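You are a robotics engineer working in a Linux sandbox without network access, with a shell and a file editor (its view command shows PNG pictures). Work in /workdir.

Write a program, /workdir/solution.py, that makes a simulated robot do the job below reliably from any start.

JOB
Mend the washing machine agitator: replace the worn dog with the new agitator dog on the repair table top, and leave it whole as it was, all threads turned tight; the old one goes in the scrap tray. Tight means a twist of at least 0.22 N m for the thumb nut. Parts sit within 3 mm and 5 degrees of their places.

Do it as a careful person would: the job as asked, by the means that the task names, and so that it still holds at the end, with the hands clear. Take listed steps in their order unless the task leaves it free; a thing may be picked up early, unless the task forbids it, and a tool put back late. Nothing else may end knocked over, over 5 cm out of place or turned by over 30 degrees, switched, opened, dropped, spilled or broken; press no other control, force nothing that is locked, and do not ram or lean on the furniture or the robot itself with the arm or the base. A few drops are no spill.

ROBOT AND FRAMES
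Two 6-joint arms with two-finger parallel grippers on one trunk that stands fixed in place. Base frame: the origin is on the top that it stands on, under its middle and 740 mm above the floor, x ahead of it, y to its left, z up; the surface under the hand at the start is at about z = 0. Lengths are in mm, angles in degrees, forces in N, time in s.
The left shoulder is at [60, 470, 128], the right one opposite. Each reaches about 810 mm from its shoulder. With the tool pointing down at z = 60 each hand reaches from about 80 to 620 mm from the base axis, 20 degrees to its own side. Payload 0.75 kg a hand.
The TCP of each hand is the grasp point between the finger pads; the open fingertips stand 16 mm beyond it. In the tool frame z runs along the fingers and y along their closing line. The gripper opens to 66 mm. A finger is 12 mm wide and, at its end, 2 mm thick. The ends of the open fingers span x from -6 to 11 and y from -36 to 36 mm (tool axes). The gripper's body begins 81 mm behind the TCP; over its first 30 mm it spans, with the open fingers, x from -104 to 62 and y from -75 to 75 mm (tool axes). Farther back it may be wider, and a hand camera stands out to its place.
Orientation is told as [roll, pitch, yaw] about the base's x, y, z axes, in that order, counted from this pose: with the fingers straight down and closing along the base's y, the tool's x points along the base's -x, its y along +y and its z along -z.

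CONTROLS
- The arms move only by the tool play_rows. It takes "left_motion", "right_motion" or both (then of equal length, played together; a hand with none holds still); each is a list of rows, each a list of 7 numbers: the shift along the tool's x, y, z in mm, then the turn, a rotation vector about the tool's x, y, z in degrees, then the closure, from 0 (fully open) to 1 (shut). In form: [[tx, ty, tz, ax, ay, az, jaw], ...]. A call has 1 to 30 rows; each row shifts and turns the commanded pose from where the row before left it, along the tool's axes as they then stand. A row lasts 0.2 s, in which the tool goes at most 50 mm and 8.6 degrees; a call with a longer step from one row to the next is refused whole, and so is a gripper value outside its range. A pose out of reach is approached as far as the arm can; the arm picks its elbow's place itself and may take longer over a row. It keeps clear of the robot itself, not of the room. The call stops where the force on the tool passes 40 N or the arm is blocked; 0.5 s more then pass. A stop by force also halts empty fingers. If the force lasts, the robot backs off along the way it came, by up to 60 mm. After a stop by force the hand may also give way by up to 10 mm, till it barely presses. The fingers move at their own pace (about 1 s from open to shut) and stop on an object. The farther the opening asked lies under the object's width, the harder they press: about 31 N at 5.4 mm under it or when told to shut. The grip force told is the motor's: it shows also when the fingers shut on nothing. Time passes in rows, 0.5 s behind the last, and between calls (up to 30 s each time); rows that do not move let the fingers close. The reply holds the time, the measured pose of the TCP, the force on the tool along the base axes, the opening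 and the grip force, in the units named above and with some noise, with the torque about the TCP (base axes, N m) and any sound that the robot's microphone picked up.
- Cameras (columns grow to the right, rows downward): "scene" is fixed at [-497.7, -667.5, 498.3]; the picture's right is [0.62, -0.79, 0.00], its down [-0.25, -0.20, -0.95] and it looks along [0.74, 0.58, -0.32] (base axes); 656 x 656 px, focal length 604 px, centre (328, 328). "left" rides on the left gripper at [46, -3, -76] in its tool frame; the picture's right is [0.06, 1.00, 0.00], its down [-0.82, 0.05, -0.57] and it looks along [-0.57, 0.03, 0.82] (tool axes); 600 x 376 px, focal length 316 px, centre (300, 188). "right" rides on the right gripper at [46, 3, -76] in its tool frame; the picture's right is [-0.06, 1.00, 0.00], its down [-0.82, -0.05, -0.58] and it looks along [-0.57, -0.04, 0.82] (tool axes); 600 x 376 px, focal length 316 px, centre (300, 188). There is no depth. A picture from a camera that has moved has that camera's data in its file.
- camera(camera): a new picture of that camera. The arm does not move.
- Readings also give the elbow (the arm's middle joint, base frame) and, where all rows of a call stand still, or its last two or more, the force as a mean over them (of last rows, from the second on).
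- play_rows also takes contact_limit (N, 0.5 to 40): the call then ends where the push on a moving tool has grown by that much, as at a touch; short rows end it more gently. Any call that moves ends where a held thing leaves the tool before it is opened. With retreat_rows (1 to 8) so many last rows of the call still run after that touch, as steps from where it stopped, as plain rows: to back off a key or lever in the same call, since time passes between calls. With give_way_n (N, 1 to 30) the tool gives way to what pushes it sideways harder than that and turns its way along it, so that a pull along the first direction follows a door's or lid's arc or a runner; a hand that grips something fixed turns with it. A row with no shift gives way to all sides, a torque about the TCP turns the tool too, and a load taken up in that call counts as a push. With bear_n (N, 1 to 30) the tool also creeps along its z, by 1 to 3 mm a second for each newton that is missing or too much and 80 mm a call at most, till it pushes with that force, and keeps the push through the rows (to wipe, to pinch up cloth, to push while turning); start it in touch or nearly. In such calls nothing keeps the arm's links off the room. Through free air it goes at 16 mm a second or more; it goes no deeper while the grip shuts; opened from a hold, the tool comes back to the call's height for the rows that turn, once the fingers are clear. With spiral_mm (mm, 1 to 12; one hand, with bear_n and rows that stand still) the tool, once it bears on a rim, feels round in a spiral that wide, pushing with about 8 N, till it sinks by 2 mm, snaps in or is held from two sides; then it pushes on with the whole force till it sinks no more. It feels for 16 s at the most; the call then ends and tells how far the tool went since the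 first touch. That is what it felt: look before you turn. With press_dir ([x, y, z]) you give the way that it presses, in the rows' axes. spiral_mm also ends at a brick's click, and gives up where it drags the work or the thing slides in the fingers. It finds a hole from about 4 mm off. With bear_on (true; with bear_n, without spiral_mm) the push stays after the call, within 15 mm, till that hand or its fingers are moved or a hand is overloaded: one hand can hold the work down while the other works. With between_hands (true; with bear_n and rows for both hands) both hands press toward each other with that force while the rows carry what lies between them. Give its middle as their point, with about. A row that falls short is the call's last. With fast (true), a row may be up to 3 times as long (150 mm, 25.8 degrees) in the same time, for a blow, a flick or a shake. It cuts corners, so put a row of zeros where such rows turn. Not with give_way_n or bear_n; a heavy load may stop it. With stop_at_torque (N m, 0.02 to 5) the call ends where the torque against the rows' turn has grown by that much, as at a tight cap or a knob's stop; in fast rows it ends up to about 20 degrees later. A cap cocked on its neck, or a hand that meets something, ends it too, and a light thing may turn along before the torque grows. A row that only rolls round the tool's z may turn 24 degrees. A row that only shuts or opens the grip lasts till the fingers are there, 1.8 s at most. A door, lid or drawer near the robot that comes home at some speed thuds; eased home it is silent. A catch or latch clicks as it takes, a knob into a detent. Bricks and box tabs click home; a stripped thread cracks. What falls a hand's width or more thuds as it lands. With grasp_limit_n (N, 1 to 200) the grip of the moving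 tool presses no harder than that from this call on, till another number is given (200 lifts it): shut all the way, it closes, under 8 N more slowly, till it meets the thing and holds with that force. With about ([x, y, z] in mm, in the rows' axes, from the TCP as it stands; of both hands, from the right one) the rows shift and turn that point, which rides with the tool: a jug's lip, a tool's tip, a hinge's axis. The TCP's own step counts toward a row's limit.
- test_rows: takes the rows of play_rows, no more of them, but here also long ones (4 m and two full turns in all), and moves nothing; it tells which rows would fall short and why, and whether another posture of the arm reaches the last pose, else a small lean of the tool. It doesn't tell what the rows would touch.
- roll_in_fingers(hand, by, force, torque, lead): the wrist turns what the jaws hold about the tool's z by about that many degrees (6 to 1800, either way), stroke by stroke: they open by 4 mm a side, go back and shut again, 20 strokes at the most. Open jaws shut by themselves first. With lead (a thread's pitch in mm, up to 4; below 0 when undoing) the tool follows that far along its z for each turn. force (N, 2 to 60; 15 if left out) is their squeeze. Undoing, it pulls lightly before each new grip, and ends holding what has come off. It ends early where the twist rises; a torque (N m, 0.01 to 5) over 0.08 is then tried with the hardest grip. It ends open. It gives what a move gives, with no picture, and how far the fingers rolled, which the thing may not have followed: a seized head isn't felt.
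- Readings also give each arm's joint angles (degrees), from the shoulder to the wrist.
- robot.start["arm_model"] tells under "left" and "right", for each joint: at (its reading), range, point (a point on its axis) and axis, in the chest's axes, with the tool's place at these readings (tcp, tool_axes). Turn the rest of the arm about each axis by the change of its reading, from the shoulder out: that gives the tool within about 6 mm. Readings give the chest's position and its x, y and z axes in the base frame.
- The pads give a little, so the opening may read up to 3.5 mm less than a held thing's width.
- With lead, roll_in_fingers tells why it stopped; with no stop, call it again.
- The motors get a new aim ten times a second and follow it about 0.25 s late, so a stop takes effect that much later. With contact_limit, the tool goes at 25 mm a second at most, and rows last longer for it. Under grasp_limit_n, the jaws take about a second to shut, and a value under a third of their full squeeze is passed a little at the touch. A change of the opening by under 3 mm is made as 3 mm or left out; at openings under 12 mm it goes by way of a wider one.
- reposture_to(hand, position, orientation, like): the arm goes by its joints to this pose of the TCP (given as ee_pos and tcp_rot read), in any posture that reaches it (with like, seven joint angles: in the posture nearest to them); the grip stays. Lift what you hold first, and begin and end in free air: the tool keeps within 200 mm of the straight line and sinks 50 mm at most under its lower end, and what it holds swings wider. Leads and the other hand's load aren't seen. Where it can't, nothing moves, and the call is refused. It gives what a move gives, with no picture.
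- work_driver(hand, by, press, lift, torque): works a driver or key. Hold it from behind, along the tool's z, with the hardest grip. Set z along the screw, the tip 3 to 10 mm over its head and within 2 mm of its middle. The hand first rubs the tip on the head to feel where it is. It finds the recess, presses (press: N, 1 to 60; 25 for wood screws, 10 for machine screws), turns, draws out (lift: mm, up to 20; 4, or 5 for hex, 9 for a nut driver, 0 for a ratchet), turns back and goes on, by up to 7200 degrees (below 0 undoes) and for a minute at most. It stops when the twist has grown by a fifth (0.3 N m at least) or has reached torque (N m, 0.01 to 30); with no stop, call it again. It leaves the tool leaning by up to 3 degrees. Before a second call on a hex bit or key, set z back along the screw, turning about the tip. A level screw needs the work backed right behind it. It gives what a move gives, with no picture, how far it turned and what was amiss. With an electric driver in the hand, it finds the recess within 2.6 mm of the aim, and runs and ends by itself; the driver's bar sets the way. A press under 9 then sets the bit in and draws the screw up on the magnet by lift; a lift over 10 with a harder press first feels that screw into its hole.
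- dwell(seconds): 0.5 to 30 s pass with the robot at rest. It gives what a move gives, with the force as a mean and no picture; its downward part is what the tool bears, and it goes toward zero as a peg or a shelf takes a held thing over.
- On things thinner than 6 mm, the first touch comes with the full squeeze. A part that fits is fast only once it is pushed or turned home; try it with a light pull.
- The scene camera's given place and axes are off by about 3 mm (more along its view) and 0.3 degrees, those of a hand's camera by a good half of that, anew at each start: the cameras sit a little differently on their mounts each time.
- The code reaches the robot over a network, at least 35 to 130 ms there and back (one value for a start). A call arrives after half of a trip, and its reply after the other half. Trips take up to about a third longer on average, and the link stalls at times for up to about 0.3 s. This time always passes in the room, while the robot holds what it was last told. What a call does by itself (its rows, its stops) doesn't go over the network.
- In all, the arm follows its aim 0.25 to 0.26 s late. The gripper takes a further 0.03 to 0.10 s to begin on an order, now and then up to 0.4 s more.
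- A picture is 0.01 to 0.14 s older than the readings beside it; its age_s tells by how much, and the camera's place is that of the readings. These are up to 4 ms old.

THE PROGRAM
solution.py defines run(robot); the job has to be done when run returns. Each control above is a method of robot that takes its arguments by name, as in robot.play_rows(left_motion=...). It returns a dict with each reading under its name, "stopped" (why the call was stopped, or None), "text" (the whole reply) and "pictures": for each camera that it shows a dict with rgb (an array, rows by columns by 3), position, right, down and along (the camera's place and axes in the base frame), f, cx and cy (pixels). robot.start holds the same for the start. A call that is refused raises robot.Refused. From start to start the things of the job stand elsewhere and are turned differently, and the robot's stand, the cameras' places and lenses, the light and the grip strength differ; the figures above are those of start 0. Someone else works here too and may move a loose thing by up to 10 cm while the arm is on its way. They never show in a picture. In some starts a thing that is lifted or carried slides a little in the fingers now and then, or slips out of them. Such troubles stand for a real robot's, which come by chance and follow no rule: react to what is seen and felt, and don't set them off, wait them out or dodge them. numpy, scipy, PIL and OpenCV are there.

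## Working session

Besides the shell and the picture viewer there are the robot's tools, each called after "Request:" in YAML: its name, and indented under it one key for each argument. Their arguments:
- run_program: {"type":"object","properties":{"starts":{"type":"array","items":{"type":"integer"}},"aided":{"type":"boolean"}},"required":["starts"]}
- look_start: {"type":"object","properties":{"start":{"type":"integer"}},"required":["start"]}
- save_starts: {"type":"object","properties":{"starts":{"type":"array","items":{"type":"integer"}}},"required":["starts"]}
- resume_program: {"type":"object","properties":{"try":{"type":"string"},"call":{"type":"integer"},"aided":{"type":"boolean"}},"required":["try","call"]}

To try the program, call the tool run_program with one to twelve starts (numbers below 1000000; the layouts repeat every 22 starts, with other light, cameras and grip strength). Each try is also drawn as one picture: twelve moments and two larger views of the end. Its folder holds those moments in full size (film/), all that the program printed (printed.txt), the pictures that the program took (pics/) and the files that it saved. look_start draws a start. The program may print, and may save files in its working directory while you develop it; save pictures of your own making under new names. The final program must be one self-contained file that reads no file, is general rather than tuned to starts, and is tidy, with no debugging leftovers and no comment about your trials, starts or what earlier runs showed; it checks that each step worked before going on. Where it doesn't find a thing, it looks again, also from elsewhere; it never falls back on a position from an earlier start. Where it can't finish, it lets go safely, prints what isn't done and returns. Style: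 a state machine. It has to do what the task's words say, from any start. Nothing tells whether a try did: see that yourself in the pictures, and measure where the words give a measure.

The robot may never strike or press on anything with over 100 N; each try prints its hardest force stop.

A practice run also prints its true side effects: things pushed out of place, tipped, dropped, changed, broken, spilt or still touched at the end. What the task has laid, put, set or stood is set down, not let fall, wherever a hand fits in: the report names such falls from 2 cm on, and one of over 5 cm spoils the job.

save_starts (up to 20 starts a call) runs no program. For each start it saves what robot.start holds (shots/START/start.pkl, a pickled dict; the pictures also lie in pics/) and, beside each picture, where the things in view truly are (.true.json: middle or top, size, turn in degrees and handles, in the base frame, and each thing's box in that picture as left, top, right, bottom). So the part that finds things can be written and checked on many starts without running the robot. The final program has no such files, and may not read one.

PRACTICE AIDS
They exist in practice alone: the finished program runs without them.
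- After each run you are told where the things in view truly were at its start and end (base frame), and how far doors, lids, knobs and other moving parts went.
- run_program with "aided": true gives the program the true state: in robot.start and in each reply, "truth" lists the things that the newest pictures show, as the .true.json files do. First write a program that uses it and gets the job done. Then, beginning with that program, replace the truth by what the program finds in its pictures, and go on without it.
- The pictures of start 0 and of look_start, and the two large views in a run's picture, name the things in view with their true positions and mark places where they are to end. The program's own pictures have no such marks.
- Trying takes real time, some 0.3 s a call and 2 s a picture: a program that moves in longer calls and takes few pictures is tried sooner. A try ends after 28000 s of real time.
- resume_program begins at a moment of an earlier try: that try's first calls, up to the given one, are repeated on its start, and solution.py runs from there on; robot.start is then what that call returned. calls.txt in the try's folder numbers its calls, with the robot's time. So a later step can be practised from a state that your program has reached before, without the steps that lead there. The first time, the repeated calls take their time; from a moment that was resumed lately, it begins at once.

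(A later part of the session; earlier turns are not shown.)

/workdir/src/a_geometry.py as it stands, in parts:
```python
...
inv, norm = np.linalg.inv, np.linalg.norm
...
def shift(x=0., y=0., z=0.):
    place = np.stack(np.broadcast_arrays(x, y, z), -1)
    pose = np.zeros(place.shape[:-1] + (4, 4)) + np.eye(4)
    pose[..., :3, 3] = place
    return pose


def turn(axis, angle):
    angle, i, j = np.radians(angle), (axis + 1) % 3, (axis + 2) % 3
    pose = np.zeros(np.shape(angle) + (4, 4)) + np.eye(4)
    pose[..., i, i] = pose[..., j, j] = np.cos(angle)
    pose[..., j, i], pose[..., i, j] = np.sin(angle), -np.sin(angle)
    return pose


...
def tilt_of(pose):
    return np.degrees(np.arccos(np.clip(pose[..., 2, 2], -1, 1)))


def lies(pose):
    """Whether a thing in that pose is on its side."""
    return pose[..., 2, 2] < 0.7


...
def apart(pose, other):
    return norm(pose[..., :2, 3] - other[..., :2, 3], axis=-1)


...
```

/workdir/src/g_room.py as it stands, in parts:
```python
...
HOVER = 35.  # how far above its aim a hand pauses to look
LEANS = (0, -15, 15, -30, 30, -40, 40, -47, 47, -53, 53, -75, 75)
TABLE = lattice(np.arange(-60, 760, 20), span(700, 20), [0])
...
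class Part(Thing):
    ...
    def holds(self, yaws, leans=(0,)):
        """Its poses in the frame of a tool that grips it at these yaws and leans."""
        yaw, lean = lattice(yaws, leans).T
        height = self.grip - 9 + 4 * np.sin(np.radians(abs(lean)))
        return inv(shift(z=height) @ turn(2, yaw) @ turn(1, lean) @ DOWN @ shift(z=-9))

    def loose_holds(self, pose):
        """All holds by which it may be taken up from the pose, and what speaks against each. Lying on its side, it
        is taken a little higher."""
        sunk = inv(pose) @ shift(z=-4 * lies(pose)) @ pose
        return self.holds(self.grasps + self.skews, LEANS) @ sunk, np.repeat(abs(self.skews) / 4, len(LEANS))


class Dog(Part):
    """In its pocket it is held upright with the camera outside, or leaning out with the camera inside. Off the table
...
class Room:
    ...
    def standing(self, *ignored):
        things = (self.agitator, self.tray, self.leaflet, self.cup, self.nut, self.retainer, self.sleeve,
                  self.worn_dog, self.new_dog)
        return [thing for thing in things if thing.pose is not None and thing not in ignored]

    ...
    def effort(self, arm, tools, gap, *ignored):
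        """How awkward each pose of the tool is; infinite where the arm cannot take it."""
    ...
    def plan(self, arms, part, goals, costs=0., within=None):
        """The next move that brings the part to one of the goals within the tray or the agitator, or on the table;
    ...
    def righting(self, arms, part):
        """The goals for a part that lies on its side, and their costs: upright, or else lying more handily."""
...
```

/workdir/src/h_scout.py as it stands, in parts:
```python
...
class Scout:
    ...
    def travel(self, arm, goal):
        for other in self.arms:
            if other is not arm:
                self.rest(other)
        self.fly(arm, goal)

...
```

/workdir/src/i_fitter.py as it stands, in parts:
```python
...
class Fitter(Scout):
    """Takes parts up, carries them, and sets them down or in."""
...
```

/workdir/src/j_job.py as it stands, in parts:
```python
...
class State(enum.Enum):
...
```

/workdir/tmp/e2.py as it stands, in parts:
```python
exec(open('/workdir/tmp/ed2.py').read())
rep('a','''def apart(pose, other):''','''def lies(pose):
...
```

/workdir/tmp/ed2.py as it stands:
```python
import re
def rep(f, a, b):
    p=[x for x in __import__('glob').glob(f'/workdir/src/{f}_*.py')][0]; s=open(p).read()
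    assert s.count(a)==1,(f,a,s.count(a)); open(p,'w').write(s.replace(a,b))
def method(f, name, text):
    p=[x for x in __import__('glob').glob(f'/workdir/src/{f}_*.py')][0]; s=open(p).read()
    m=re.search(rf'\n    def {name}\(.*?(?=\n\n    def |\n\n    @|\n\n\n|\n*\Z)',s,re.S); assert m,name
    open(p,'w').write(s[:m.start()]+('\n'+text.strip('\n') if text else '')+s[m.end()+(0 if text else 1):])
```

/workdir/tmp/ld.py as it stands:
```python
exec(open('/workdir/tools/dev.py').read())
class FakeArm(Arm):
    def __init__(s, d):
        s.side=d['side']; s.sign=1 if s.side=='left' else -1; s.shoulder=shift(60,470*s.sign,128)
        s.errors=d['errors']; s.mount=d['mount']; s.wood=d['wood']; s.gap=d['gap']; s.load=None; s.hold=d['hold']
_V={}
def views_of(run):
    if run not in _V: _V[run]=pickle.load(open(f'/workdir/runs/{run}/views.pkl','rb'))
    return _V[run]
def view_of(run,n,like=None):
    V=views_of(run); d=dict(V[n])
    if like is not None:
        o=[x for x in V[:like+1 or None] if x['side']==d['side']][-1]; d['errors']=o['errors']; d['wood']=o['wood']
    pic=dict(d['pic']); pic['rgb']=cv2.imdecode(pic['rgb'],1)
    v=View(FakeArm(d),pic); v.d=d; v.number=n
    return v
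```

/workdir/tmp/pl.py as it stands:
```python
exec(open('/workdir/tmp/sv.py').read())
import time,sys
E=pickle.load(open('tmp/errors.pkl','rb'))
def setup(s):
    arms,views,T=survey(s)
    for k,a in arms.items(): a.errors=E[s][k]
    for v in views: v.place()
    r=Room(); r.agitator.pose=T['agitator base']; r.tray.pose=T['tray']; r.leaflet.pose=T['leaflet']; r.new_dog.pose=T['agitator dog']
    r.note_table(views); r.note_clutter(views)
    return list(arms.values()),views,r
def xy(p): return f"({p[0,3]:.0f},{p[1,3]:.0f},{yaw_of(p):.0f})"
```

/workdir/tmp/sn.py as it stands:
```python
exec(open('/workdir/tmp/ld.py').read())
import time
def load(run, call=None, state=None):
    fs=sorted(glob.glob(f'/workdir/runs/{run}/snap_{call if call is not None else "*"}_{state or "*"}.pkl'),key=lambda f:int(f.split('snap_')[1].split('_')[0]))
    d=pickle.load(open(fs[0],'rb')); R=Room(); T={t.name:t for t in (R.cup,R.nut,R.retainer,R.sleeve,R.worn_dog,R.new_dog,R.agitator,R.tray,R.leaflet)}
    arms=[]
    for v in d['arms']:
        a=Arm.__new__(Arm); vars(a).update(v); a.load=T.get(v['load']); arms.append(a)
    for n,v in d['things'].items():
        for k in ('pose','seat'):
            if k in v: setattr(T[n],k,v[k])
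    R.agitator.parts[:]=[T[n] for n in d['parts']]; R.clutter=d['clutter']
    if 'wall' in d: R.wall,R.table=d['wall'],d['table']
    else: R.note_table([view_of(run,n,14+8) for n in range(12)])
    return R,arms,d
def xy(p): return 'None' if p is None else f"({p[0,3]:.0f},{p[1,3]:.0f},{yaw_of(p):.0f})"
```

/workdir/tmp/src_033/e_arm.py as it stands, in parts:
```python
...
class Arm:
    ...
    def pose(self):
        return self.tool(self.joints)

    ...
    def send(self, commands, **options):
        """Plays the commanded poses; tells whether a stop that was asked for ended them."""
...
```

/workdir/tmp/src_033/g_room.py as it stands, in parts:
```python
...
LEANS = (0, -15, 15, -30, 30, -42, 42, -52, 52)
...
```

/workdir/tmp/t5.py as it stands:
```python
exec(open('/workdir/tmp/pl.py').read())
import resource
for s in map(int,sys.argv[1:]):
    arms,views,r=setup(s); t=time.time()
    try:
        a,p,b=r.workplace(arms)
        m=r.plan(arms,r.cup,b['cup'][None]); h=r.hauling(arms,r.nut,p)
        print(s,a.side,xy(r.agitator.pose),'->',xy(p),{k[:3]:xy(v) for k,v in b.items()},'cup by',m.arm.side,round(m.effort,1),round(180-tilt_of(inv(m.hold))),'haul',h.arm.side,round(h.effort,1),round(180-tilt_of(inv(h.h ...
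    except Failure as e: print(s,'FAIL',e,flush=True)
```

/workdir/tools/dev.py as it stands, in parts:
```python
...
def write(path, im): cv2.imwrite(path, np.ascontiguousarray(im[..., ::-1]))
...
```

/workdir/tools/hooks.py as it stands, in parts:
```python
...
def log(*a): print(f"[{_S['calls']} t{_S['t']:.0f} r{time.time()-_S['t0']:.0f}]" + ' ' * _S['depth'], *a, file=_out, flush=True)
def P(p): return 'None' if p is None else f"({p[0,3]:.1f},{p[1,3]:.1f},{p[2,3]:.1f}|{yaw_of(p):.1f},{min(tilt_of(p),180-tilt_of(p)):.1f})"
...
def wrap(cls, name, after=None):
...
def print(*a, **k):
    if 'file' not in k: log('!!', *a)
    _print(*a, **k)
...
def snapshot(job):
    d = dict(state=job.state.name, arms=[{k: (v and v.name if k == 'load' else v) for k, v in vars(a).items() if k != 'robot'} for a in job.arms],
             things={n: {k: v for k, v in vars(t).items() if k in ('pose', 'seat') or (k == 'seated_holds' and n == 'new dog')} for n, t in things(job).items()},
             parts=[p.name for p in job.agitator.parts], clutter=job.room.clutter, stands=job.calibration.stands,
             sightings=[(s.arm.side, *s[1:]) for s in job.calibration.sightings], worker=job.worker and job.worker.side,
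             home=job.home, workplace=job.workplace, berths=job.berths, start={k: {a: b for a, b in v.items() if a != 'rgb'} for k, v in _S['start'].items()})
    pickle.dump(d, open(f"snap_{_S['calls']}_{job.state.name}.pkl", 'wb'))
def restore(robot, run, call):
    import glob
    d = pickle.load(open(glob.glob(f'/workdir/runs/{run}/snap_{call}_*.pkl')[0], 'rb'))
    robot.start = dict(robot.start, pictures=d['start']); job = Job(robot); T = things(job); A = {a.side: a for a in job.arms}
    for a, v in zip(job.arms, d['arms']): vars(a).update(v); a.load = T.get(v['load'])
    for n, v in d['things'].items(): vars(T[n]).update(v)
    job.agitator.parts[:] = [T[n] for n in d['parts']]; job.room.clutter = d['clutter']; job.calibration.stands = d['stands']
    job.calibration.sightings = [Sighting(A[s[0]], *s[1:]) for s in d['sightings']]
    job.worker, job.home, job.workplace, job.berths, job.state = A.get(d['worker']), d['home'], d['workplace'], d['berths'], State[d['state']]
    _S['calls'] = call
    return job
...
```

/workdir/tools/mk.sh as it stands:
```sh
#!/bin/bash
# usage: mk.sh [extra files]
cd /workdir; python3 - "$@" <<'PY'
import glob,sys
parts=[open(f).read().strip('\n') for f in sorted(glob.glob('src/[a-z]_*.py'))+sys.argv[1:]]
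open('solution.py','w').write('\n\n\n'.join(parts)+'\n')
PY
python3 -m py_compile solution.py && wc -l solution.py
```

```bash
cd /workdir; cat > tools/drop.py <<'EOF'
DROPS = {}
def start_number(robot):
    best = None
    for n in range(22):
        d = pickle.load(open(f'/workdir/shots/{n}/start.pkl', 'rb'))
        e = sum(norm(np.subtract(d[k], robot.start[k])) for k in ('left_ee_pos', 'right_ee_pos')) + norm(np.subtract(d['pictures']['scene']['position'], robot.start['pictures']['scene']['position']))
        if best is None or e < best[0]: best = (e, n)
    return best[1]
def drop(self, arm):
    if 'start' not in _D: _D['start'] = start_number(arm.robot); _D['todo'] = list(DROPS.get(_D['start'], ())); log('start number', _D['start'])
    part = arm.load
    if part.name not in _D['todo']: return
    _D['todo'].remove(part.name); rng = np.random.default_rng(_D['start'] + len(part.name))
    spots, cramped = self.room.spots(part); spots = spots[cramped < 1]
    c = shift(z=part.grip * 0.45)
    poses = shift(z=part.radius + 35) @ spots @ turn(2, rng.uniform(0, 60)) @ turn(1, 58) @ inv(c)
    tools = poses @ inv(arm.hold); e = self.room.effort(arm, tools, arm.gap, part) + rng.uniform(0, 4, len(tools)) + apart(tools, arm.pose) / 150
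    for i in np.argsort(e)[:5]:
        try: self.travel(arm, tools[i]); break
        except Blocked: pass
    log('DROP', part.name, P(arm.pose @ arm.hold))
    arm.robot.play_rows(**{arm.side + '_motion': [[0, 0, 0, 0, 0, 0, 0.]]}); arm.send(arm.command[None])
_D = {}
_set_down, _insert = Fitter.set_down, Fitter.insert
def set_down(self, arm, place): drop(self, arm); return _set_down(self, arm, place)
def insert(self, arm, part, high): drop(self, arm); return _insert(self, arm, part, high)
Fitter.set_down, Fitter.insert = set_down, insert
wrap(Fitter, 'stand_up')
EOF
python3 - <<'EOF'
import re
p='/workdir/tools/hooks.py'; s=open(p).read()
s=s.replace("berths=job.berths,","wall=job.room.wall, table=job.room.table,").replace("if k in ('pose', 'seat') or (k == 'seated_holds' and n == 'new dog')","if k in ('pose', 'seat', 'berth')")
s=s.replace("job.worker, job.home, job.workplace, job.berths, job.state = A.get(d['worker']), d['home'], d['workplace'], d['berths'], State[d['state']]",
"job.worker, job.home, job.workplace, job.state = A.get(d['worker']), d['home'], d['workplace'], State[d['state']]; job.room.wall, job.room.table = d['wall'], d['table']")
open(p,'w').write(s)
EOF
cat > tmp/h4.py <<'EOF'
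exec(open('/workdir/tmp/sn.py').read())
rng=np.random.default_rng(0)
for run in ('033_start19','033_start1'):
  R,arms,d=load(run,None,'NUT_OFF'); print(R.wall,[(t.name,xy(t.pose)) for t in R.standing()])
  for part in (R.sleeve,R.nut,R.new_dog):
    if part in R.agitator.parts: R.agitator.parts.remove(part)
    keep=part.pose; part.pose=None; sp,cr=R.spots(part); sp=sp[apart(sp,R.agitator.pose)<300]; out=[]; t=time.time()
    for k in range(14):
        s=sp[rng.integers(len(sp))]@turn(2,rng.uniform(0,60)); part.pose=s@part.flanks[0]
        try:
            m=R.plan(arms,part,*R.righting(arms,part)); out.append(f'{xy(s)}{m.arm.side[0]}{m.effort:.0f}{"L" if lies(m.goal) else "U"}{180-tilt_of(part.pose@inv(m.hold)):.0f}')
        except Failure: out.append(xy(s)+'X')
    part.pose=keep; print(part.name,*out,f'{(time.time()-t)/14:.1f}s')
EOF
python3 tmp/h4.py
```

```text
650.0 [('agitator', '(240,-154,-0)'), ('scrap tray', '(160,281,61)'), ('leaflet', '(489,-335,-103)'), ('cup', '(416,-23,-120)'), ('new dog', '(210,-341,7)')]
sleeve (315,100,16)l7U43 (265,75,62)l8U43 (40,-200,169)X (40,-275,-65)r10U33 (240,75,104)l9U51 (265,-425,-27)r17U15 (240,125,-71)l9U15 (340,125,0)l8U15 (215,50,2)l9U37 (315,100,164)l9U15 (315,75,-8)l9U33 (65,-225,32)X (40,-200,-95)r12U33 (165,50,-118)r26U33 0.3s
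nut (40,-325,-20)r18U56 (65,-75,-81)X (115,-225,23)X (265,-350,-60)r14U50 (315,125,-19)l14U43 (490,-50,-141)X (340,-50,23)X (290,-325,128)r21L15 (240,100,92)l15U43 (290,100,79)l13U43 (165,125,53)l16U50 (215,-400,56)r18U56 (240,-450,-26)r19L15 (140,75,-161)X 0.3s
new dog (315,-400,-40)r43L23 (265,-400,-37)r22L15 (165,-375,-166)X (365,50,37)l15U50 (40,-100,-70)X (65,-200,-73)r22U37 (140,75,113)l38L23 (115,-50,-56)X (290,-300,69)r30L15 (165,-325,87)r25L15 (365,50,-46)X (340,-350,63)r24U46 (240,100,12)l13U43 (190,-350,-55)r13U43 0.2s
630.0 [('agitator', '(204,219,-0)'), ('scrap tray', '(250,483,118)'), ('leaflet', '(410,-128,-75)'), ('cup', '(517,473,60)'), ('new dog', '(54,-68,-150)')]
sleeve (440,200,-102)X (415,400,100)l10U64 (490,150,-123)X (190,0,-98)r10U51 (440,225,-142)l14U15 (165,0,116)l21U33 (390,400,117)l7U43 (415,175,-30)l13U33 (140,25,-23)r10U37 (415,175,60)l8U43 (440,175,-152)l13U33 (490,225,-15)X (390,400,32)l11U15 (415,275,167)l10U37 0.2s
nut (65,100,-136)X (240,-50,103)r26L15 (465,225,-113)l22L15 (465,250,-16)l21L15 (490,200,118)l13U43 (465,250,61)l13U50 (90,-25,119)X (440,275,-3)l19L15 (215,-75,178)X (90,100,53)l37L33 (215,25,89)l28L15 (440,125,74)l14U43 (440,400,-125)l13U43 (415,350,-44)l13U43 0.3s
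new dog (240,-50,-153)r25L15 (340,175,116)l42L23 (390,200,44)l13U43 (40,250,37)l26U37 (315,325,-77)l23U46 (40,175,-59)X (65,175,-29)X (415,125,-124)X (140,350,-10)l42L23 (65,75,-176)X (365,350,-94)l14U43 (190,50,118)X (90,0,-104)X (340,325,135)l23L15 0.1s
```

```bash
cd /workdir; cat > tmp/e3.py <<'EOF'
exec(open('/workdir/tmp/ed2.py').read())
rep('g',"LEANS = (0, -15, 15, -30, 30, -40, 40, -47, 47, -53, 53, -75, 75)","LEANS = np.unique(np.outer([-1, 1], [0, 15, 30, 40, 47, 53, 60, 75, 90, 110, 130]))")
method('g','loose_holds','''
    def loose_holds(self, pose):
        """All holds by which it may be taken up from the pose, and what speaks against each. Lying on its side, it
        is taken a little higher; a big part leaves the fingers no room beyond 75 degrees."""
        leans = LEANS[(abs(LEANS) <= 75) | (self.radius < 20)]
        sunk = inv(pose) @ shift(z=-4 * lies(pose)) @ pose
        return self.holds(self.grasps + self.skews, leans) @ sunk, np.repeat(abs(self.skews) / 4, len(leans))
''')
rep('g',"height = self.grip - 9 + 4 * np.sin(np.radians(abs(lean)))","height = self.grip - 9 + 4 * np.sin(np.radians(2 * abs(lean).clip(0, 90))) * 0.7")
EOF
python3 tmp/e3.py; python3 tmp/h4.py
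```

```text
650.0 [('agitator', '(240,-154,-0)'), ('scrap tray', '(160,281,61)'), ('leaflet', '(489,-335,-103)'), ('cup', '(416,-23,-120)'), ('new dog', '(210,-341,7)')]
sleeve (315,100,16)l7U43 (265,75,62)l8U43 (40,-200,169)X (40,-275,-65)r10U33 (240,75,104)l8U30 (265,-425,-27)r17U15 (240,125,-71)l9U15 (340,125,0)l8U15 (215,50,2)l9U37 (315,100,164)l9U15 (315,75,-8)l9U33 (65,-225,32)X (40,-200,-95)r12U33 (165,50,-118)r26U33 0.4s
nut (40,-325,-20)r18U56 (65,-75,-81)X (115,-225,23)r31L30 (265,-350,-60)r14U50 (315,125,-19)l14U43 (490,-50,-141)X (340,-50,23)r25L0 (290,-325,128)r18L0 (240,100,92)l15U43 (290,100,79)l13U50 (165,125,53)l16U50 (215,-400,56)r18U56 (240,-450,-26)r17L0 (140,75,-161)l21L20 0.4s
new dog (315,-400,-40)r22L0 (265,-400,-37)r20L0 (165,-375,-166)r28L20 (365,50,37)l15U50 (40,-100,-70)X (65,-200,-73)r22U37 (140,75,113)l34L40 (115,-50,-56)X (290,-300,69)r25L0 (165,-325,87)r21L0 (365,50,-46)l24L20 (340,-350,63)r24U46 (240,100,12)l13U43 (190,-350,-55)r13U43 0.3s
630.0 [('agitator', '(204,219,-0)'), ('scrap tray', '(250,483,118)'), ('leaflet', '(410,-128,-75)'), ('cup', '(517,473,60)'), ('new dog', '(54,-68,-150)')]
sleeve (440,200,-102)X (415,400,100)l10U64 (490,150,-123)X (190,0,-98)r10U51 (440,225,-142)l14U15 (165,0,116)l21U33 (390,400,117)l7U43 (415,175,-30)l13U33 (140,25,-23)r10U30 (415,175,60)l8U43 (440,175,-152)l13U33 (490,225,-15)X (390,400,32)l10U15 (415,275,167)l9U30 0.2s
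nut (65,100,-136)l35L36 (240,-50,103)r24L0 (465,225,-113)l18L0 (465,250,-16)l17L0 (490,200,118)l13U43 (465,250,61)l13U50 (90,-25,119)r32L36 (440,275,-3)l17L0 (215,-75,178)r19L0 (90,100,53)l36L33 (215,25,89)r25L0 (440,125,74)l14U50 (440,400,-125)l13U50 (415,350,-44)l13U43 0.4s
new dog (240,-50,-153)r25L15 (340,175,116)l39L17 (390,200,44)l13U43 (40,250,37)l27U37 (315,325,-77)l23U46 (40,175,-59)X (65,175,-29)X (415,125,-124)l29L40 (140,350,-10)l32L0 (65,75,-176)l36L40 (365,350,-94)l14U43 (190,50,118)l26L0 (90,0,-104)l50L43 (340,325,135)l21L0 0.2s
```

```bash
cd /workdir; python3 - <<'EOF'
exec(open('/workdir/tmp/ed2.py').read())
rep('g',"4 * np.sin(np.radians(2 * abs(lean).clip(0, 90))) * 0.7","3 * np.sin(np.radians(2 * abs(lean))).clip(0)")
p='/workdir/tools/drop.py'; s=open(p).read()
s=s.replace("DROPS = {}","DROPS = {2:['sleeve'],15:['cup','new dog'],19:['nut','sleeve'],20:['worn dog','new dog'],9:['cup','nut'],6:['sleeve','new dog'],7:['cup','worn dog'],3:['nut','new dog'],12:['cup','sleeve'],13:['retainer','worn dog'],16:['new dog']}")
open(p,'w').write(s)
EOF
tools/mk.sh tools/hooks.py tools/drop.py; python3 tmp/t5.py $(seq 0 21) 2>&1 | cut -c1-220
```

```text
1920 solution.py
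0 right (199,-99,-104) -> (259,-179,-104) {'sle': '(290,-425,-120)', 'ret': '(265,-600,180)', 'nut': '(390,-600,180)', 'cup': '(190,-350,-120)'} cup by right 1.2 0 haul right 0.8 10 11s 320
1 left (142,231,-90) -> (202,221,-90) {'sle': '(440,250,-60)', 'ret': '(440,425,-60)', 'nut': '(390,550,-0)', 'cup': '(515,575,60)'} cup by left 1.6 15 haul left 0.7 10 7s 320
2 right (86,-255,-90) -> (176,-255,-90) {'sle': '(415,-200,-120)', 'ret': '(290,-50,-120)', 'nut': '(190,-600,180)', 'cup': '(440,-50,60)'} cup by right 2.9 15 haul right 1.3 20 4s 320
3 left (103,222,-113) -> (203,212,-113) {'sle': '(440,250,-60)', 'ret': '(390,425,-60)', 'nut': '(240,400,-0)', 'cup': '(415,550,-120)'} cup by left 2.4 15 haul left 1.3 20 6s 320
4 right (131,-230,-128) -> (181,-250,-128) {'sle': '(465,-200,180)', 'ret': '(215,-600,120)', 'nut': '(340,-100,-120)', 'cup': '(265,0,-120)'} cup by right 1.8 15 haul right 0.9 10 7s 321
5 right (107,-213,-58) -> (207,-203,-58) {'sle': '(440,-250,-60)', 'ret': '(215,-600,180)', 'nut': '(290,-350,180)', 'cup': '(365,-100,60)'} cup by right 2.4 15 haul right 1.3 20 5s 321
6 left (249,17,-87) -> (229,107,-87) {'sle': '(290,450,-0)', 'ret': '(465,400,-60)', 'nut': '(215,300,-60)', 'cup': '(390,600,60)'} cup by left 1.6 15 haul left 0.4 0 7s 325
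7 left (203,244,-55) -> (203,244,-55) {'sle': '(440,300,-0)', 'ret': '(440,500,-0)', 'nut': '(365,600,-0)', 'cup': '(515,600,60)'} cup by left 0.2 0 haul left 0.0 0 16s 345
8 left (166,186,-106) -> (186,246,-106) {'sle': '(290,600,-0)', 'ret': '(515,325,-120)', 'nut': '(490,500,-60)', 'cup': '(440,600,-0)'} cup by left 1.1 0 haul left 0.7 10 7s 347
9 right (197,-115,-95) -> (207,-185,-95) {'sle': '(240,-600,180)', 'ret': '(465,-75,-120)', 'nut': '(265,-425,-120)', 'cup': '(365,-50,-120)'} cup by right 1.1 0 haul right 0.8 10 8s 347
10 left (204,224,-54) -> (204,224,-54) {'sle': '(415,350,-0)', 'ret': '(465,525,-0)', 'nut': '(240,400,-60)', 'cup': '(390,600,-0)'} cup by left 0.0 0 haul left 0.0 0 11s 347
11 left (77,231,-143) -> (207,191,-143) {'sle': '(440,250,-120)', 'ret': '(415,425,-120)', 'nut': '(315,350,180)', 'cup': '(390,575,180)'} cup by left 3.2 30 haul left 1.6 30 5s 347
12 left (195,7,-106) -> (235,97,-106) {'sle': '(490,275,-120)', 'ret': '(290,475,-60)', 'nut': '(165,300,-120)', 'cup': '(440,425,-0)'} cup by left 2.4 15 haul left 1.4 20 9s 431
13 right (131,-220,-118) -> (171,-260,-118) {'sle': '(215,-600,120)', 'ret': '(415,-75,-120)', 'nut': '(290,-125,180)', 'cup': '(390,75,180)'} cup by right 3.2 30 haul right 1.1 10 2s 431
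14 left (91,212,-125) -> (201,212,-125) {'sle': '(415,325,-120)', 'ret': '(415,500,-60)', 'nut': '(315,600,-60)', 'cup': '(390,150,60)'} cup by left 3.3 30 haul left 1.6 30 5s 431
15 right (216,-103,-117) -> (256,-103,-117) {'sle': '(490,-175,-60)', 'ret': '(190,-300,-120)', 'nut': '(190,-600,120)', 'cup': '(415,-25,-120)'} cup by right 0.9 0 haul right 0.5 0 8s 431
16 left (150,235,-68) -> (220,255,-68) {'sle': '(465,250,-60)', 'ret': '(440,425,-60)', 'nut': '(440,575,-0)', 'cup': '(365,125,-0)'} cup by left 1.0 0 haul left 0.6 10 7s 431
17 left (83,201,-91) -> (223,241,-91) {'sle': '(465,250,-60)', 'ret': '(390,425,-60)', 'nut': '(365,550,-0)', 'cup': '(490,550,60)'} cup by left 3.2 30 haul left 1.7 30 5s 431
18 right (211,-142,-57) -> (251,-142,-57) {'sle': '(290,-375,-120)', 'ret': '(265,-550,-120)', 'nut': '(140,-300,-0)', 'cup': '(440,-100,-120)'} cup by right 0.5 0 haul right 0.3 0 8s 431
19 right (194,-45,-94) -> (234,-155,-94) {'sle': '(240,-600,180)', 'ret': '(265,-425,-120)', 'nut': '(315,-325,-120)', 'cup': '(390,-25,180)'} cup by right 2.2 15 haul right 1.3 20 8s 456
20 left (152,211,-109) -> (172,261,-109) {'sle': '(415,350,-60)', 'ret': '(465,525,-60)', 'nut': '(340,600,-0)', 'cup': '(515,425,120)'} cup by left 1.7 0 haul left 0.7 10 4s 456
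21 right (36,-238,-86) -> (206,-138,-86) {'sle': '(240,-600,180)', 'ret': '(240,-425,-120)', 'nut': '(140,-300,-120)', 'cup': '(365,0,180)'} cup by right 4.2 30 haul right 2.6 40 2s 456
```

Request:
run_program:
  starts: [18,2,15,19,20,9,6,7,3,12,13,16]
  aided: true

```text
start 18: the program ran to its end; ended at 1097 s after 794 calls; force stops 0; side effects: none; picture: runs/034_start18/film.png
truly, at the start (base frame, mm): agitator base middle [211.0, -142.0, 105.0], turned -57.0 degrees; thrust ring middle [211.0, -142.0, 57.0], turned -57.0 degrees; agitator dog middle [19.0, -205.0, 11.0], turned 105.0 degrees; auger sleeve middle [211.0, -142.0, 108.0], turned -57.0 degrees; retainer plate middle [211.0, -142.0, 166.0], turned -57.0 degrees; softener cup middle [211.0, -142.0, 198.0], turned -57.0 degrees; scrap top [299.0, 141.0, 4.0], turned -84.0 degrees; leaflet middle [525.0, -411.0, 133.0], turned -87.0 degrees; washer parts box middle [530.0, 420.0, 40.0], turned -78.0 degrees
truly, at the end (base frame, mm): agitator base middle [209.0, -146.0, 105.0], turned -58.0 degrees; thrust ring middle [209.0, -145.0, 57.0], turned -59.0 degrees; auger sleeve middle [208.0, -146.0, 108.0], turned -58.0 degrees; retainer plate middle [209.0, -146.0, 165.0], turned 21.0 degrees; softener cup middle [209.0, -146.0, 198.0], turned -57.0 degrees; worn dog middle [299.0, 142.0, 15.0], turned 126.0 degrees; scrap top [299.0, 141.0, 4.0], turned -84.0 degrees; leaflet middle [525.0, -411.0, 133.0], turned -87.0 degrees
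The agitator is mended.

start 2: the program ran to its end; ended at 1061 s after 740 calls; force stops 0; side effects: none; picture: runs/034_start2/film.png
truly, at the start (base frame, mm): agitator base middle [86.0, -255.0, 105.0], turned -90.0 degrees; thrust ring middle [86.0, -255.0, 57.0], turned -90.0 degrees; agitator dog middle [237.0, -472.0, 11.0], turned 92.0 degrees; auger sleeve middle [86.0, -255.0, 108.0], turned -90.0 degrees; retainer plate middle [86.0, -255.0, 166.0], turned -90.0 degrees; softener cup middle [86.0, -255.0, 198.0], turned -90.0 degrees; scrap top [129.0, 3.0, 4.0], turned -93.0 degrees; leaflet middle [395.0, -541.0, 133.0], turned -80.0 degrees; washer parts box middle [480.0, 320.0, 40.0], turned -78.0 degrees
truly, at the end (base frame, mm): agitator base middle [86.0, -257.0, 105.0], turned -93.0 degrees; thrust ring middle [87.0, -257.0, 57.0], turned -93.0 degrees; auger sleeve middle [87.0, -257.0, 108.0], turned -108.0 degrees; retainer plate middle [86.0, -257.0, 166.0], turned -95.0 degrees; softener cup middle [86.0, -257.0, 198.0], turned -92.0 degrees; worn dog middle [128.0, 2.0, 15.0], turned -152.0 degrees; scrap top [129.0, 3.0, 4.0], turned -93.0 degrees; leaflet middle [395.0, -541.0, 133.0], turned -80.0 degrees; washer parts box middle [480.0, 320.0, 40.0], turned -78.0 degrees
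While trying to take off the sleeve: the sleeve has left the fingers.
The agitator is mended.

start 15: the program ran to its end; ended at 448 s after 246 calls; force stops 0; side effects: none; picture: runs/034_start15/film.png
truly, at the start (base frame, mm): agitator base middle [216.0, -103.0, 105.0], turned -117.0 degrees; thrust ring middle [216.0, -103.0, 57.0], turned -117.0 degrees; agitator dog middle [240.0, -401.0, 11.0], turned 45.0 degrees; auger sleeve middle [216.0, -103.0, 108.0], turned -117.0 degrees; retainer plate middle [216.0, -103.0, 166.0], turned -117.0 degrees; softener cup middle [216.0, -103.0, 198.0], turned -117.0 degrees; scrap top [166.0, 227.0, 4.0], turned -113.0 degrees; leaflet middle [390.0, -488.0, 133.0], turned -95.0 degrees; washer parts box middle [530.0, 420.0, 40.0], turned -78.0 degrees; scrap tray middle [166.0, 227.0, 11.0], turned -113.0 degrees
truly, at the end (base frame, mm): agitator base middle [255.0, -100.0, 105.0], turned -117.0 degrees; thrust ring middle [255.0, -100.0, 58.0], turned -117.0 degrees; agitator dog middle [240.0, -401.0, 11.0], turned 45.0 degrees; auger sleeve middle [255.0, -100.0, 108.0], turned -117.0 degrees; retainer plate middle [255.0, -100.0, 166.0], turned -117.0 degrees; thumb nut middle [190.0, -603.0, 9.0], turned -120.0 degrees; softener cup middle [83.0, -248.0, 37.0], turned -151.0 degrees; scrap top [166.0, 227.0, 4.0], turned -113.0 degrees; leaflet middle [390.0, -488.0, 133.0], turned -95.0 degrees; washer parts box middle [530.0, 420.0, 40.0], turned -78.0 degrees; scrap tray middle [166.0, 227.0, 11.0], turned -113.0 degrees
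While trying to take off the cup: the cup has left the fingers.
While trying to take off the cup: no hand can bring the cup to its place.
While trying to take off the retainer: no hand can bring the retainer to its place.
While trying to take off the retainer: no hand can bring the retainer to its place.
While trying to take off the retainer: no hand can bring the retainer to its place.
While trying to take off the retainer: no hand can bring the retainer to its place.
While trying to take off the retainer: no hand can bring the retainer to its place.
While trying to take off the retainer: no hand can bring the retainer to its place.
Not done: take off the retainer; take off the sleeve; put the worn dog in the scrap tray; set in the new dog; put on the sleeve; put on the retainer; screw the nut tight; press on the cup; slide the agitator back.

start 19: the program ran to its end; ended at 420 s after 236 calls; force stops 0; side effects: none; picture: runs/034_start19/film.png
truly, at the start (base frame, mm): agitator base middle [194.0, -45.0, 105.0], turned -94.0 degrees; thrust ring middle [194.0, -45.0, 57.0], turned -94.0 degrees; agitator dog middle [209.0, -341.0, 11.0], turned 10.0 degrees; auger sleeve middle [194.0, -45.0, 108.0], turned -94.0 degrees; retainer plate middle [194.0, -45.0, 166.0], turned -94.0 degrees; softener cup middle [194.0, -45.0, 198.0], turned -94.0 degrees; scrap top [154.0, 279.0, 4.0], turned -119.0 degrees; leaflet middle [482.0, -334.0, 133.0], turned -102.0 degrees; washer parts box middle [530.0, 420.0, 40.0], turned -78.0 degrees; scrap tray middle [154.0, 279.0, 11.0], turned -119.0 degrees
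truly, at the end (base frame, mm): agitator base middle [230.0, -126.0, 105.0], turned -93.0 degrees; thrust ring middle [230.0, -126.0, 58.0], turned -93.0 degrees; agitator dog middle [209.0, -341.0, 11.0], turned 10.0 degrees; auger sleeve middle [230.0, -126.0, 108.0], turned -93.0 degrees; retainer plate middle [231.0, -126.0, 166.0], turned -93.0 degrees; thumb nut middle [315.0, -311.0, 9.0], turned -161.0 degrees; softener cup middle [407.0, -19.0, 37.0], turned 145.0 degrees; scrap top [154.0, 279.0, 4.0], turned -119.0 degrees; leaflet middle [482.0, -334.0, 133.0], turned -102.0 degrees; scrap tray middle [154.0, 279.0, 11.0], turned -119.0 degrees; washer parts box middle [530.0, 420.0, 40.0], turned -78.0 degrees
While trying to unscrew the nut: the nut has left the fingers.
While trying to take off the retainer: no hand can bring the retainer to its place.
While trying to take off the retainer: no hand can bring the retainer to its place.
While trying to take off the retainer: no hand can bring the retainer to its place.
While trying to take off the retainer: no hand can bring the retainer to its place.
While trying to take off the retainer: no hand can bring the retainer to its place.
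While trying to take off the retainer: no hand can bring the retainer to its place.
Not done: take off the retainer; take off the sleeve; put the worn dog in the scrap tray; set in the new dog; put on the sleeve; put on the retainer; screw the nut tight; press on the cup; slide the agitator back.

start 20: the program ran to its end; ended at 567 s after 353 calls; force stops 0; side effects: none; picture: runs/034_start20/film.png
truly, at the start (base frame, mm): agitator base middle [152.0, 211.0, 105.0], turned -109.0 degrees; thrust ring middle [152.0, 211.0, 57.0], turned -109.0 degrees; agitator dog middle [279.0, -5.0, 11.0], turned -3.0 degrees; auger sleeve middle [152.0, 211.0, 108.0], turned -109.0 degrees; retainer plate middle [152.0, 211.0, 166.0], turned -109.0 degrees; softener cup middle [152.0, 211.0, 198.0], turned -109.0 degrees; scrap top [264.0, 472.0, 4.0], turned -110.0 degrees; scrap tray middle [264.0, 472.0, 11.0], turned -110.0 degrees; leaflet middle [446.0, 10.0, 133.0], turned -80.0 degrees
truly, at the end (base frame, mm): agitator base middle [189.0, 246.0, 105.0], turned -108.0 degrees; thrust ring middle [189.0, 246.0, 58.0], turned -108.0 degrees; dog carrier middle [189.0, 246.0, 113.0], turned -109.0 degrees; agitator dog middle [180.0, 220.0, 123.0], turned -109.0 degrees; agitator dog middle [215.0, 237.0, 123.0], turned -19.0 degrees; agitator dog middle [198.0, 272.0, 123.0], turned 72.0 degrees; agitator dog middle [279.0, -5.0, 11.0], turned -3.0 degrees; auger sleeve middle [414.0, 343.0, 48.0], turned -48.0 degrees; retainer plate middle [467.0, 516.0, 10.0], turned -48.0 degrees; thumb nut middle [370.0, 593.0, 9.0], turned 66.0 degrees; softener cup middle [516.0, 414.0, 37.0], turned -169.0 degrees; worn dog middle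 [186.0, 92.0, 8.0], turned -148.0 degrees; scrap top [264.0, 472.0, 4.0], turned -110.0 degrees; scrap tray middle [264.0, 472.0, 11.0], turned -110.0 degrees
While trying to put the worn dog in the scrap tray: the worn dog has left the fingers.
While trying to put the worn dog in the scrap tray: no hand can bring the worn dog to its place.
While trying to put the worn dog in the scrap tray: no hand can bring the worn dog to its place.
While trying to put the worn dog in the scrap tray: no hand can bring the worn dog to its place.
While trying to put the worn dog in the scrap tray: no hand can bring the worn dog to its place.
While trying to put the worn dog in the scrap tray: no hand can bring the worn dog to its place.
Not done: put the worn dog in the scrap tray; set in the new dog; put on the sleeve; put on the retainer; screw the nut tight; press on the cup; slide the agitator back.

start 9: the program ran to its end; ended at 1272 s after 874 calls; force stops 0; side effects: none; picture: runs/034_start9/film.png
truly, at the start (base frame, mm): agitator base middle [197.0, -115.0, 105.0], turned -95.0 degrees; thrust ring middle [197.0, -115.0, 57.0], turned -95.0 degrees; agitator dog middle [200.0, -362.0, 11.0], turned -146.0 degrees; auger sleeve middle [197.0, -115.0, 108.0], turned -95.0 degrees; retainer plate middle [197.0, -115.0, 166.0], turned -95.0 degrees; softener cup middle [197.0, -115.0, 198.0], turned -95.0 degrees; scrap top [212.0, 225.0, 4.0], turned -107.0 degrees; leaflet middle [443.0, -407.0, 133.0], turned -87.0 degrees; washer parts box middle [530.0, 420.0, 40.0], turned -78.0 degrees; scrap tray middle [212.0, 225.0, 11.0], turned -107.0 degrees
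truly, at the end (base frame, mm): agitator base middle [257.0, -95.0, 105.0], turned -94.0 degrees; thrust ring middle [258.0, -95.0, 58.0], turned -94.0 degrees; auger sleeve middle [257.0, -95.0, 108.0], turned -95.0 degrees; retainer plate middle [257.0, -95.0, 166.0], turned -95.0 degrees; thumb nut middle [258.0, -96.0, 185.0], turned -92.0 degrees; softener cup middle [272.0, 92.0, 37.0], turned -95.0 degrees; worn dog middle [209.0, 224.0, 15.0], turned 133.0 degrees; scrap top [212.0, 225.0, 4.0], turned -107.0 degrees; leaflet middle [443.0, -407.0, 133.0], turned -87.0 degrees; scrap tray middle [212.0, 225.0, 11.0], turned -107.0 degrees
While trying to take off the cup: the cup has left the fingers.
While trying to take off the cup: the cup is not where it was.
While trying to take off the cup: the cup is not where it was.
While trying to unscrew the nut: the nut has left the fingers.
While trying to unscrew the nut: the right arm was stopped: out of reach.
While trying to screw the nut tight: the agitator is not under the nut.
While trying to screw the nut tight: the agitator is not under the nut.
While trying to screw the nut tight: the nut is not seen on the stud.
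While trying to screw the nut tight: the nut was missed by the fingers.
While trying to screw the nut tight: the nut was missed by the fingers.
While trying to screw the nut tight: the nut was missed by the fingers.
Not done: screw the nut tight; press on the cup; slide the agitator back.

start 6: the program ran to its end; ended at 736 s after 431 calls; force stops 0; side effects: none; picture: runs/034_start6/film.png
truly, at the start (base frame, mm): agitator base middle [249.0, 17.0, 105.0], turned -87.0 degrees; thrust ring middle [249.0, 17.0, 57.0], turned -87.0 degrees; agitator dog middle [158.0, -273.0, 11.0], turned 50.0 degrees; auger sleeve middle [249.0, 17.0, 108.0], turned -87.0 degrees; retainer plate middle [249.0, 17.0, 166.0], turned -87.0 degrees; softener cup middle [249.0, 17.0, 198.0], turned -87.0 degrees; scrap top [371.0, 261.0, 4.0], turned -129.0 degrees; leaflet middle [409.0, -355.0, 133.0], turned -90.0 degrees; scrap tray middle [371.0, 261.0, 11.0], turned -129.0 degrees
truly, at the end (base frame, mm): agitator base middle [228.0, 68.0, 105.0], turned -86.0 degrees; thrust ring middle [228.0, 68.0, 58.0], turned -86.0 degrees; dog carrier middle [228.0, 69.0, 113.0], turned -88.0 degrees; agitator dog middle [229.0, 41.0, 123.0], turned -88.0 degrees; agitator dog middle [256.0, 69.0, 123.0], turned 2.0 degrees; agitator dog middle [227.0, 96.0, 123.0], turned 92.0 degrees; agitator dog middle [128.0, -214.0, 8.0], turned 24.0 degrees; auger sleeve middle [418.0, -47.0, 48.0], turned -27.0 degrees; retainer plate middle [186.0, 299.0, 10.0], turned -86.0 degrees; worn dog middle [370.0, 263.0, 15.0], turned 141.0 degrees; scrap top [371.0, 261.0, 4.0], turned -129.0 degrees; leaflet middle [409.0, -355.0, 133.0], turned -90.0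 degrees; scrap tray middle [371.0, 261.0, 11.0], turned -129.0 degrees
While trying to take off the sleeve: the sleeve has left the fingers.
While trying to take off the sleeve: the sleeve is not where it was.
While trying to set in the new dog: the new dog has left the fingers.
While trying to set in the new dog: no hand can bring the new dog to its place.
While trying to set in the new dog: no hand can bring the new dog to its place.
While trying to set in the new dog: no hand can bring the new dog to its place.
While trying to set in the new dog: no hand can bring the new dog to its place.
While trying to set in the new dog: no hand can bring the new dog to its place.
Not done: set in the new dog; put on the sleeve; put on the retainer; screw the nut tight; press on the cup; slide the agitator back.

start 7: the program ran to its end; ended at 1113 s after 748 calls; force stops 0; side effects: none; picture: runs/034_start7/film.png
truly, at the start (base frame, mm): agitator base middle [203.0, 244.0, 105.0], turned -55.0 degrees; thrust ring middle [203.0, 244.0, 57.0], turned -55.0 degrees; agitator dog middle [212.0, -98.0, 11.0], turned 154.0 degrees; auger sleeve middle [203.0, 244.0, 108.0], turned -55.0 degrees; retainer plate middle [203.0, 244.0, 166.0], turned -55.0 degrees; softener cup middle [203.0, 244.0, 198.0], turned -55.0 degrees; scrap top [270.0, 486.0, 4.0], turned -80.0 degrees; scrap tray middle [270.0, 486.0, 11.0], turned -80.0 degrees; leaflet middle [429.0, -154.0, 133.0], turned -98.0 degrees
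truly, at the end (base frame, mm): agitator base middle [200.0, 246.0, 105.0], turned -56.0 degrees; thrust ring middle [201.0, 246.0, 57.0], turned -56.0 degrees; auger sleeve middle [200.0, 246.0, 108.0], turned -56.0 degrees; retainer plate middle [200.0, 246.0, 165.0], turned -56.0 degrees; softener cup middle [200.0, 246.0, 198.0], turned -81.0 degrees; scrap tray middle [270.0, 486.0, 11.0], turned -80.0 degrees
While trying to take off the cup: the cup has left the fingers.
While trying to take off the cup: the cup is not where it was.
While trying to put the worn dog in the scrap tray: the worn dog has left the fingers.
The agitator is mended.

start 3: the program ran to its end; ended at 1309 s after 929 calls; force stops 0; side effects: none; picture: runs/034_start3/film.png
truly, at the start (base frame, mm): agitator base middle [103.0, 222.0, 105.0], turned -113.0 degrees; thrust ring middle [103.0, 222.0, 57.0], turned -113.0 degrees; agitator dog middle [271.0, -76.0, 11.0], turned -169.0 degrees; auger sleeve middle [103.0, 222.0, 108.0], turned -113.0 degrees; retainer plate middle [103.0, 222.0, 166.0], turned -113.0 degrees; softener cup middle [103.0, 222.0, 198.0], turned -113.0 degrees; scrap top [260.0, 537.0, 4.0], turned -111.0 degrees; leaflet middle [420.0, -197.0, 133.0], turned -97.0 degrees; scrap tray middle [260.0, 537.0, 11.0], turned -111.0 degrees
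truly, at the end (base frame, mm): agitator base middle [200.0, 186.0, 105.0], turned -114.0 degrees; thrust ring middle [200.0, 187.0, 58.0], turned -113.0 degrees; auger sleeve middle [200.0, 187.0, 108.0], turned -107.0 degrees; retainer plate middle [200.0, 186.0, 166.0], turned -113.0 degrees; thumb nut middle [200.0, 187.0, 185.0], turned -71.0 degrees; softener cup middle [421.0, 515.0, 37.0], turned -113.0 degrees; worn dog middle [258.0, 536.0, 15.0], turned -170.0 degrees; scrap top [260.0, 537.0, 4.0], turned -111.0 degrees; scrap tray middle [260.0, 537.0, 11.0], turned -111.0 degrees; leaflet middle [420.0, -197.0, 133.0], turned -97.0 degrees
While trying to unscrew the nut: the nut has left the fingers.
While trying to set in the new dog: the new dog is not where it was.
While trying to set in the new dog: the new dog has left the fingers.
While trying to screw the nut tight: the agitator is not under the nut.
While trying to screw the nut tight: the agitator is not under the nut.
While trying to screw the nut tight: the agitator is not under the nut.
While trying to screw the nut tight: the agitator is not under the nut.
While trying to screw the nut tight: the nut is not seen on the stud.
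While trying to screw the nut tight: the nut was missed by the fingers.
Not done: screw the nut tight; press on the cup; slide the agitator back.

start 12: the program ran to its end; ended at 574 s after 323 calls; force stops 0; side effects: none; picture: runs/034_start12/film.png
truly, at the start (base frame, mm): agitator base middle [195.0, 7.0, 105.0], turned -106.0 degrees; thrust ring middle [195.0, 7.0, 57.0], turned -106.0 degrees; agitator dog middle [235.0, -280.0, 11.0], turned 149.0 degrees; auger sleeve middle [195.0, 7.0, 108.0], turned -106.0 degrees; retainer plate middle [195.0, 7.0, 166.0], turned -106.0 degrees; softener cup middle [195.0, 7.0, 198.0], turned -106.0 degrees; scrap top [313.0, 289.0, 4.0], turned -83.0 degrees; scrap tray middle [313.0, 289.0, 11.0], turned -83.0 degrees; leaflet middle [448.0, -371.0, 133.0], turned -91.0 degrees
truly, at the end (base frame, mm): agitator base middle [277.0, 92.0, 105.0], turned -105.0 degrees; thrust ring middle [277.0, 92.0, 58.0], turned -105.0 degrees; dog carrier middle [277.0, 91.0, 113.0], turned -105.0 degrees; agitator dog middle [269.0, 64.0, 123.0], turned -105.0 degrees; agitator dog middle [304.0, 84.0, 123.0], turned -15.0 degrees; agitator dog middle [284.0, 118.0, 123.0], turned 75.0 degrees; agitator dog middle [235.0, -280.0, 11.0], turned 149.0 degrees; auger sleeve middle [460.0, -116.0, 48.0], turned -11.0 degrees; retainer plate middle [167.0, 272.0, 10.0], turned -45.0 degrees; softener cup middle [76.0, 141.0, 37.0], turned -63.0 degrees; worn dog middle [249.0, 98.0, 123.0], turned 165.0 degrees; leaflet middle [448.0, -371.0, 133.0], turned -91.0 degrees; scrap tray middle [313.0, 289.0, 11.0], turned -83.0 degrees
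While trying to take off the cup: the cup has left the fingers.
While trying to take off the sleeve: the sleeve has left the fingers.
While trying to take off the sleeve: no hand can bring the sleeve to its place.
While trying to take off the sleeve: no hand can bring the sleeve to its place.
While trying to take off the sleeve: no hand can bring the sleeve to its place.
While trying to take off the sleeve: no hand can bring the sleeve to its place.
While trying to take off the sleeve: no hand can bring the sleeve to its place.
Not done: take off the sleeve; put the worn dog in the scrap tray; set in the new dog; put on the sleeve; put on the retainer; screw the nut tight; press on the cup; slide the agitator back.

start 13: the program ran to its end; ended at 628 s after 357 calls; force stops 0; side effects: none; picture: runs/034_start13/film.png
truly, at the start (base frame, mm): agitator base middle [131.0, -220.0, 105.0], turned -118.0 degrees; thrust ring middle [131.0, -220.0, 57.0], turned -118.0 degrees; agitator dog middle [240.0, -414.0, 11.0], turned -165.0 degrees; auger sleeve middle [131.0, -220.0, 108.0], turned -118.0 degrees; retainer plate middle [131.0, -220.0, 166.0], turned -118.0 degrees; softener cup middle [131.0, -220.0, 198.0], turned -118.0 degrees; scrap top [251.0, 28.0, 4.0], turned -64.0 degrees; leaflet middle [412.0, -406.0, 133.0], turned -85.0 degrees; washer parts box middle [530.0, 320.0, 40.0], turned -78.0 degrees
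truly, at the end (base frame, mm): agitator base middle [170.0, -271.0, 105.0], turned -119.0 degrees; thrust ring middle [170.0, -271.0, 58.0], turned -119.0 degrees; dog carrier middle [170.0, -271.0, 113.0], turned -119.0 degrees; agitator dog middle [156.0, -295.0, 123.0], turned -119.0 degrees; agitator dog middle [194.0, -284.0, 123.0], turned -29.0 degrees; agitator dog middle [184.0, -247.0, 123.0], turned 61.0 degrees; agitator dog middle [240.0, -414.0, 11.0], turned -165.0 degrees; auger sleeve middle [232.0, -594.0, 48.0], turned 121.0 degrees; retainer plate middle [56.0, -85.0, 10.0], turned -132.0 degrees; thumb nut middle [447.0, -78.0, 9.0], turned 48.0 degrees; softener cup middle [371.0, -6.0, 37.0], turned 122.0 degrees; worn dog middle [265.0, -91.0, 8.0], turned -10.0 degrees; scrap top [251.0, 28.0, 4.0], turned -64.0 degrees; leaflet middle [412.0, -406.0, 133.0], turned -85.0 degrees; washer parts box middle [530.0, 320.0, 40.0], turned -78.0 degrees
While trying to take off the retainer: the retainer has left the fingers.
While trying to put the worn dog in the scrap tray: the worn dog has left the fingers.
While trying to put the worn dog in the scrap tray: no hand can bring the worn dog to its place.
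While trying to put the worn dog in the scrap tray: no hand can bring the worn dog to its place.
While trying to put the worn dog in the scrap tray: no hand can bring the worn dog to its place.
While trying to put the worn dog in the scrap tray: no hand can bring the worn dog to its place.
While trying to put the worn dog in the scrap tray: no hand can bring the worn dog to its place.
Not done: put the worn dog in the scrap tray; set in the new dog; put on the sleeve; put on the retainer; screw the nut tight; press on the cup; slide the agitator back.

start 16: the program ran to its end; ended at 1048 s after 747 calls; force stops 0; side effects: none; picture: runs/034_start16/film.png
truly, at the start (base frame, mm): agitator base middle [150.0, 235.0, 105.0], turned -68.0 degrees; thrust ring middle [150.0, 235.0, 57.0], turned -68.0 degrees; agitator dog middle [176.0, -31.0, 11.0], turned 168.0 degrees; auger sleeve middle [150.0, 235.0, 108.0], turned -68.0 degrees; retainer plate middle [150.0, 235.0, 166.0], turned -68.0 degrees; softener cup middle [150.0, 235.0, 198.0], turned -68.0 degrees; scrap top [288.0, 500.0, 4.0], turned -128.0 degrees; scrap tray middle [288.0, 500.0, 11.0], turned -128.0 degrees; leaflet middle [392.0, -224.0, 133.0], turned -75.0 degrees
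truly, at the end (base frame, mm): agitator base middle [150.0, 234.0, 105.0], turned -69.0 degrees; thrust ring middle [150.0, 234.0, 57.0], turned -70.0 degrees; auger sleeve middle [150.0, 234.0, 108.0], turned -70.0 degrees; retainer plate middle [150.0, 234.0, 166.0], turned -90.0 degrees; softener cup middle [150.0, 234.0, 198.0], turned -74.0 degrees; worn dog middle [287.0, 497.0, 15.0], turned 172.0 degrees; scrap top [288.0, 500.0, 4.0], turned -128.0 degrees; scrap tray middle [288.0, 500.0, 11.0], turned -128.0 degrees; leaflet middle [398.0, -229.0, 133.0], turned -76.0 degrees
While trying to take off the retainer: the retainer has left the fingers.
While trying to set in the new dog: the new dog has left the fingers.
The agitator is mended.
```

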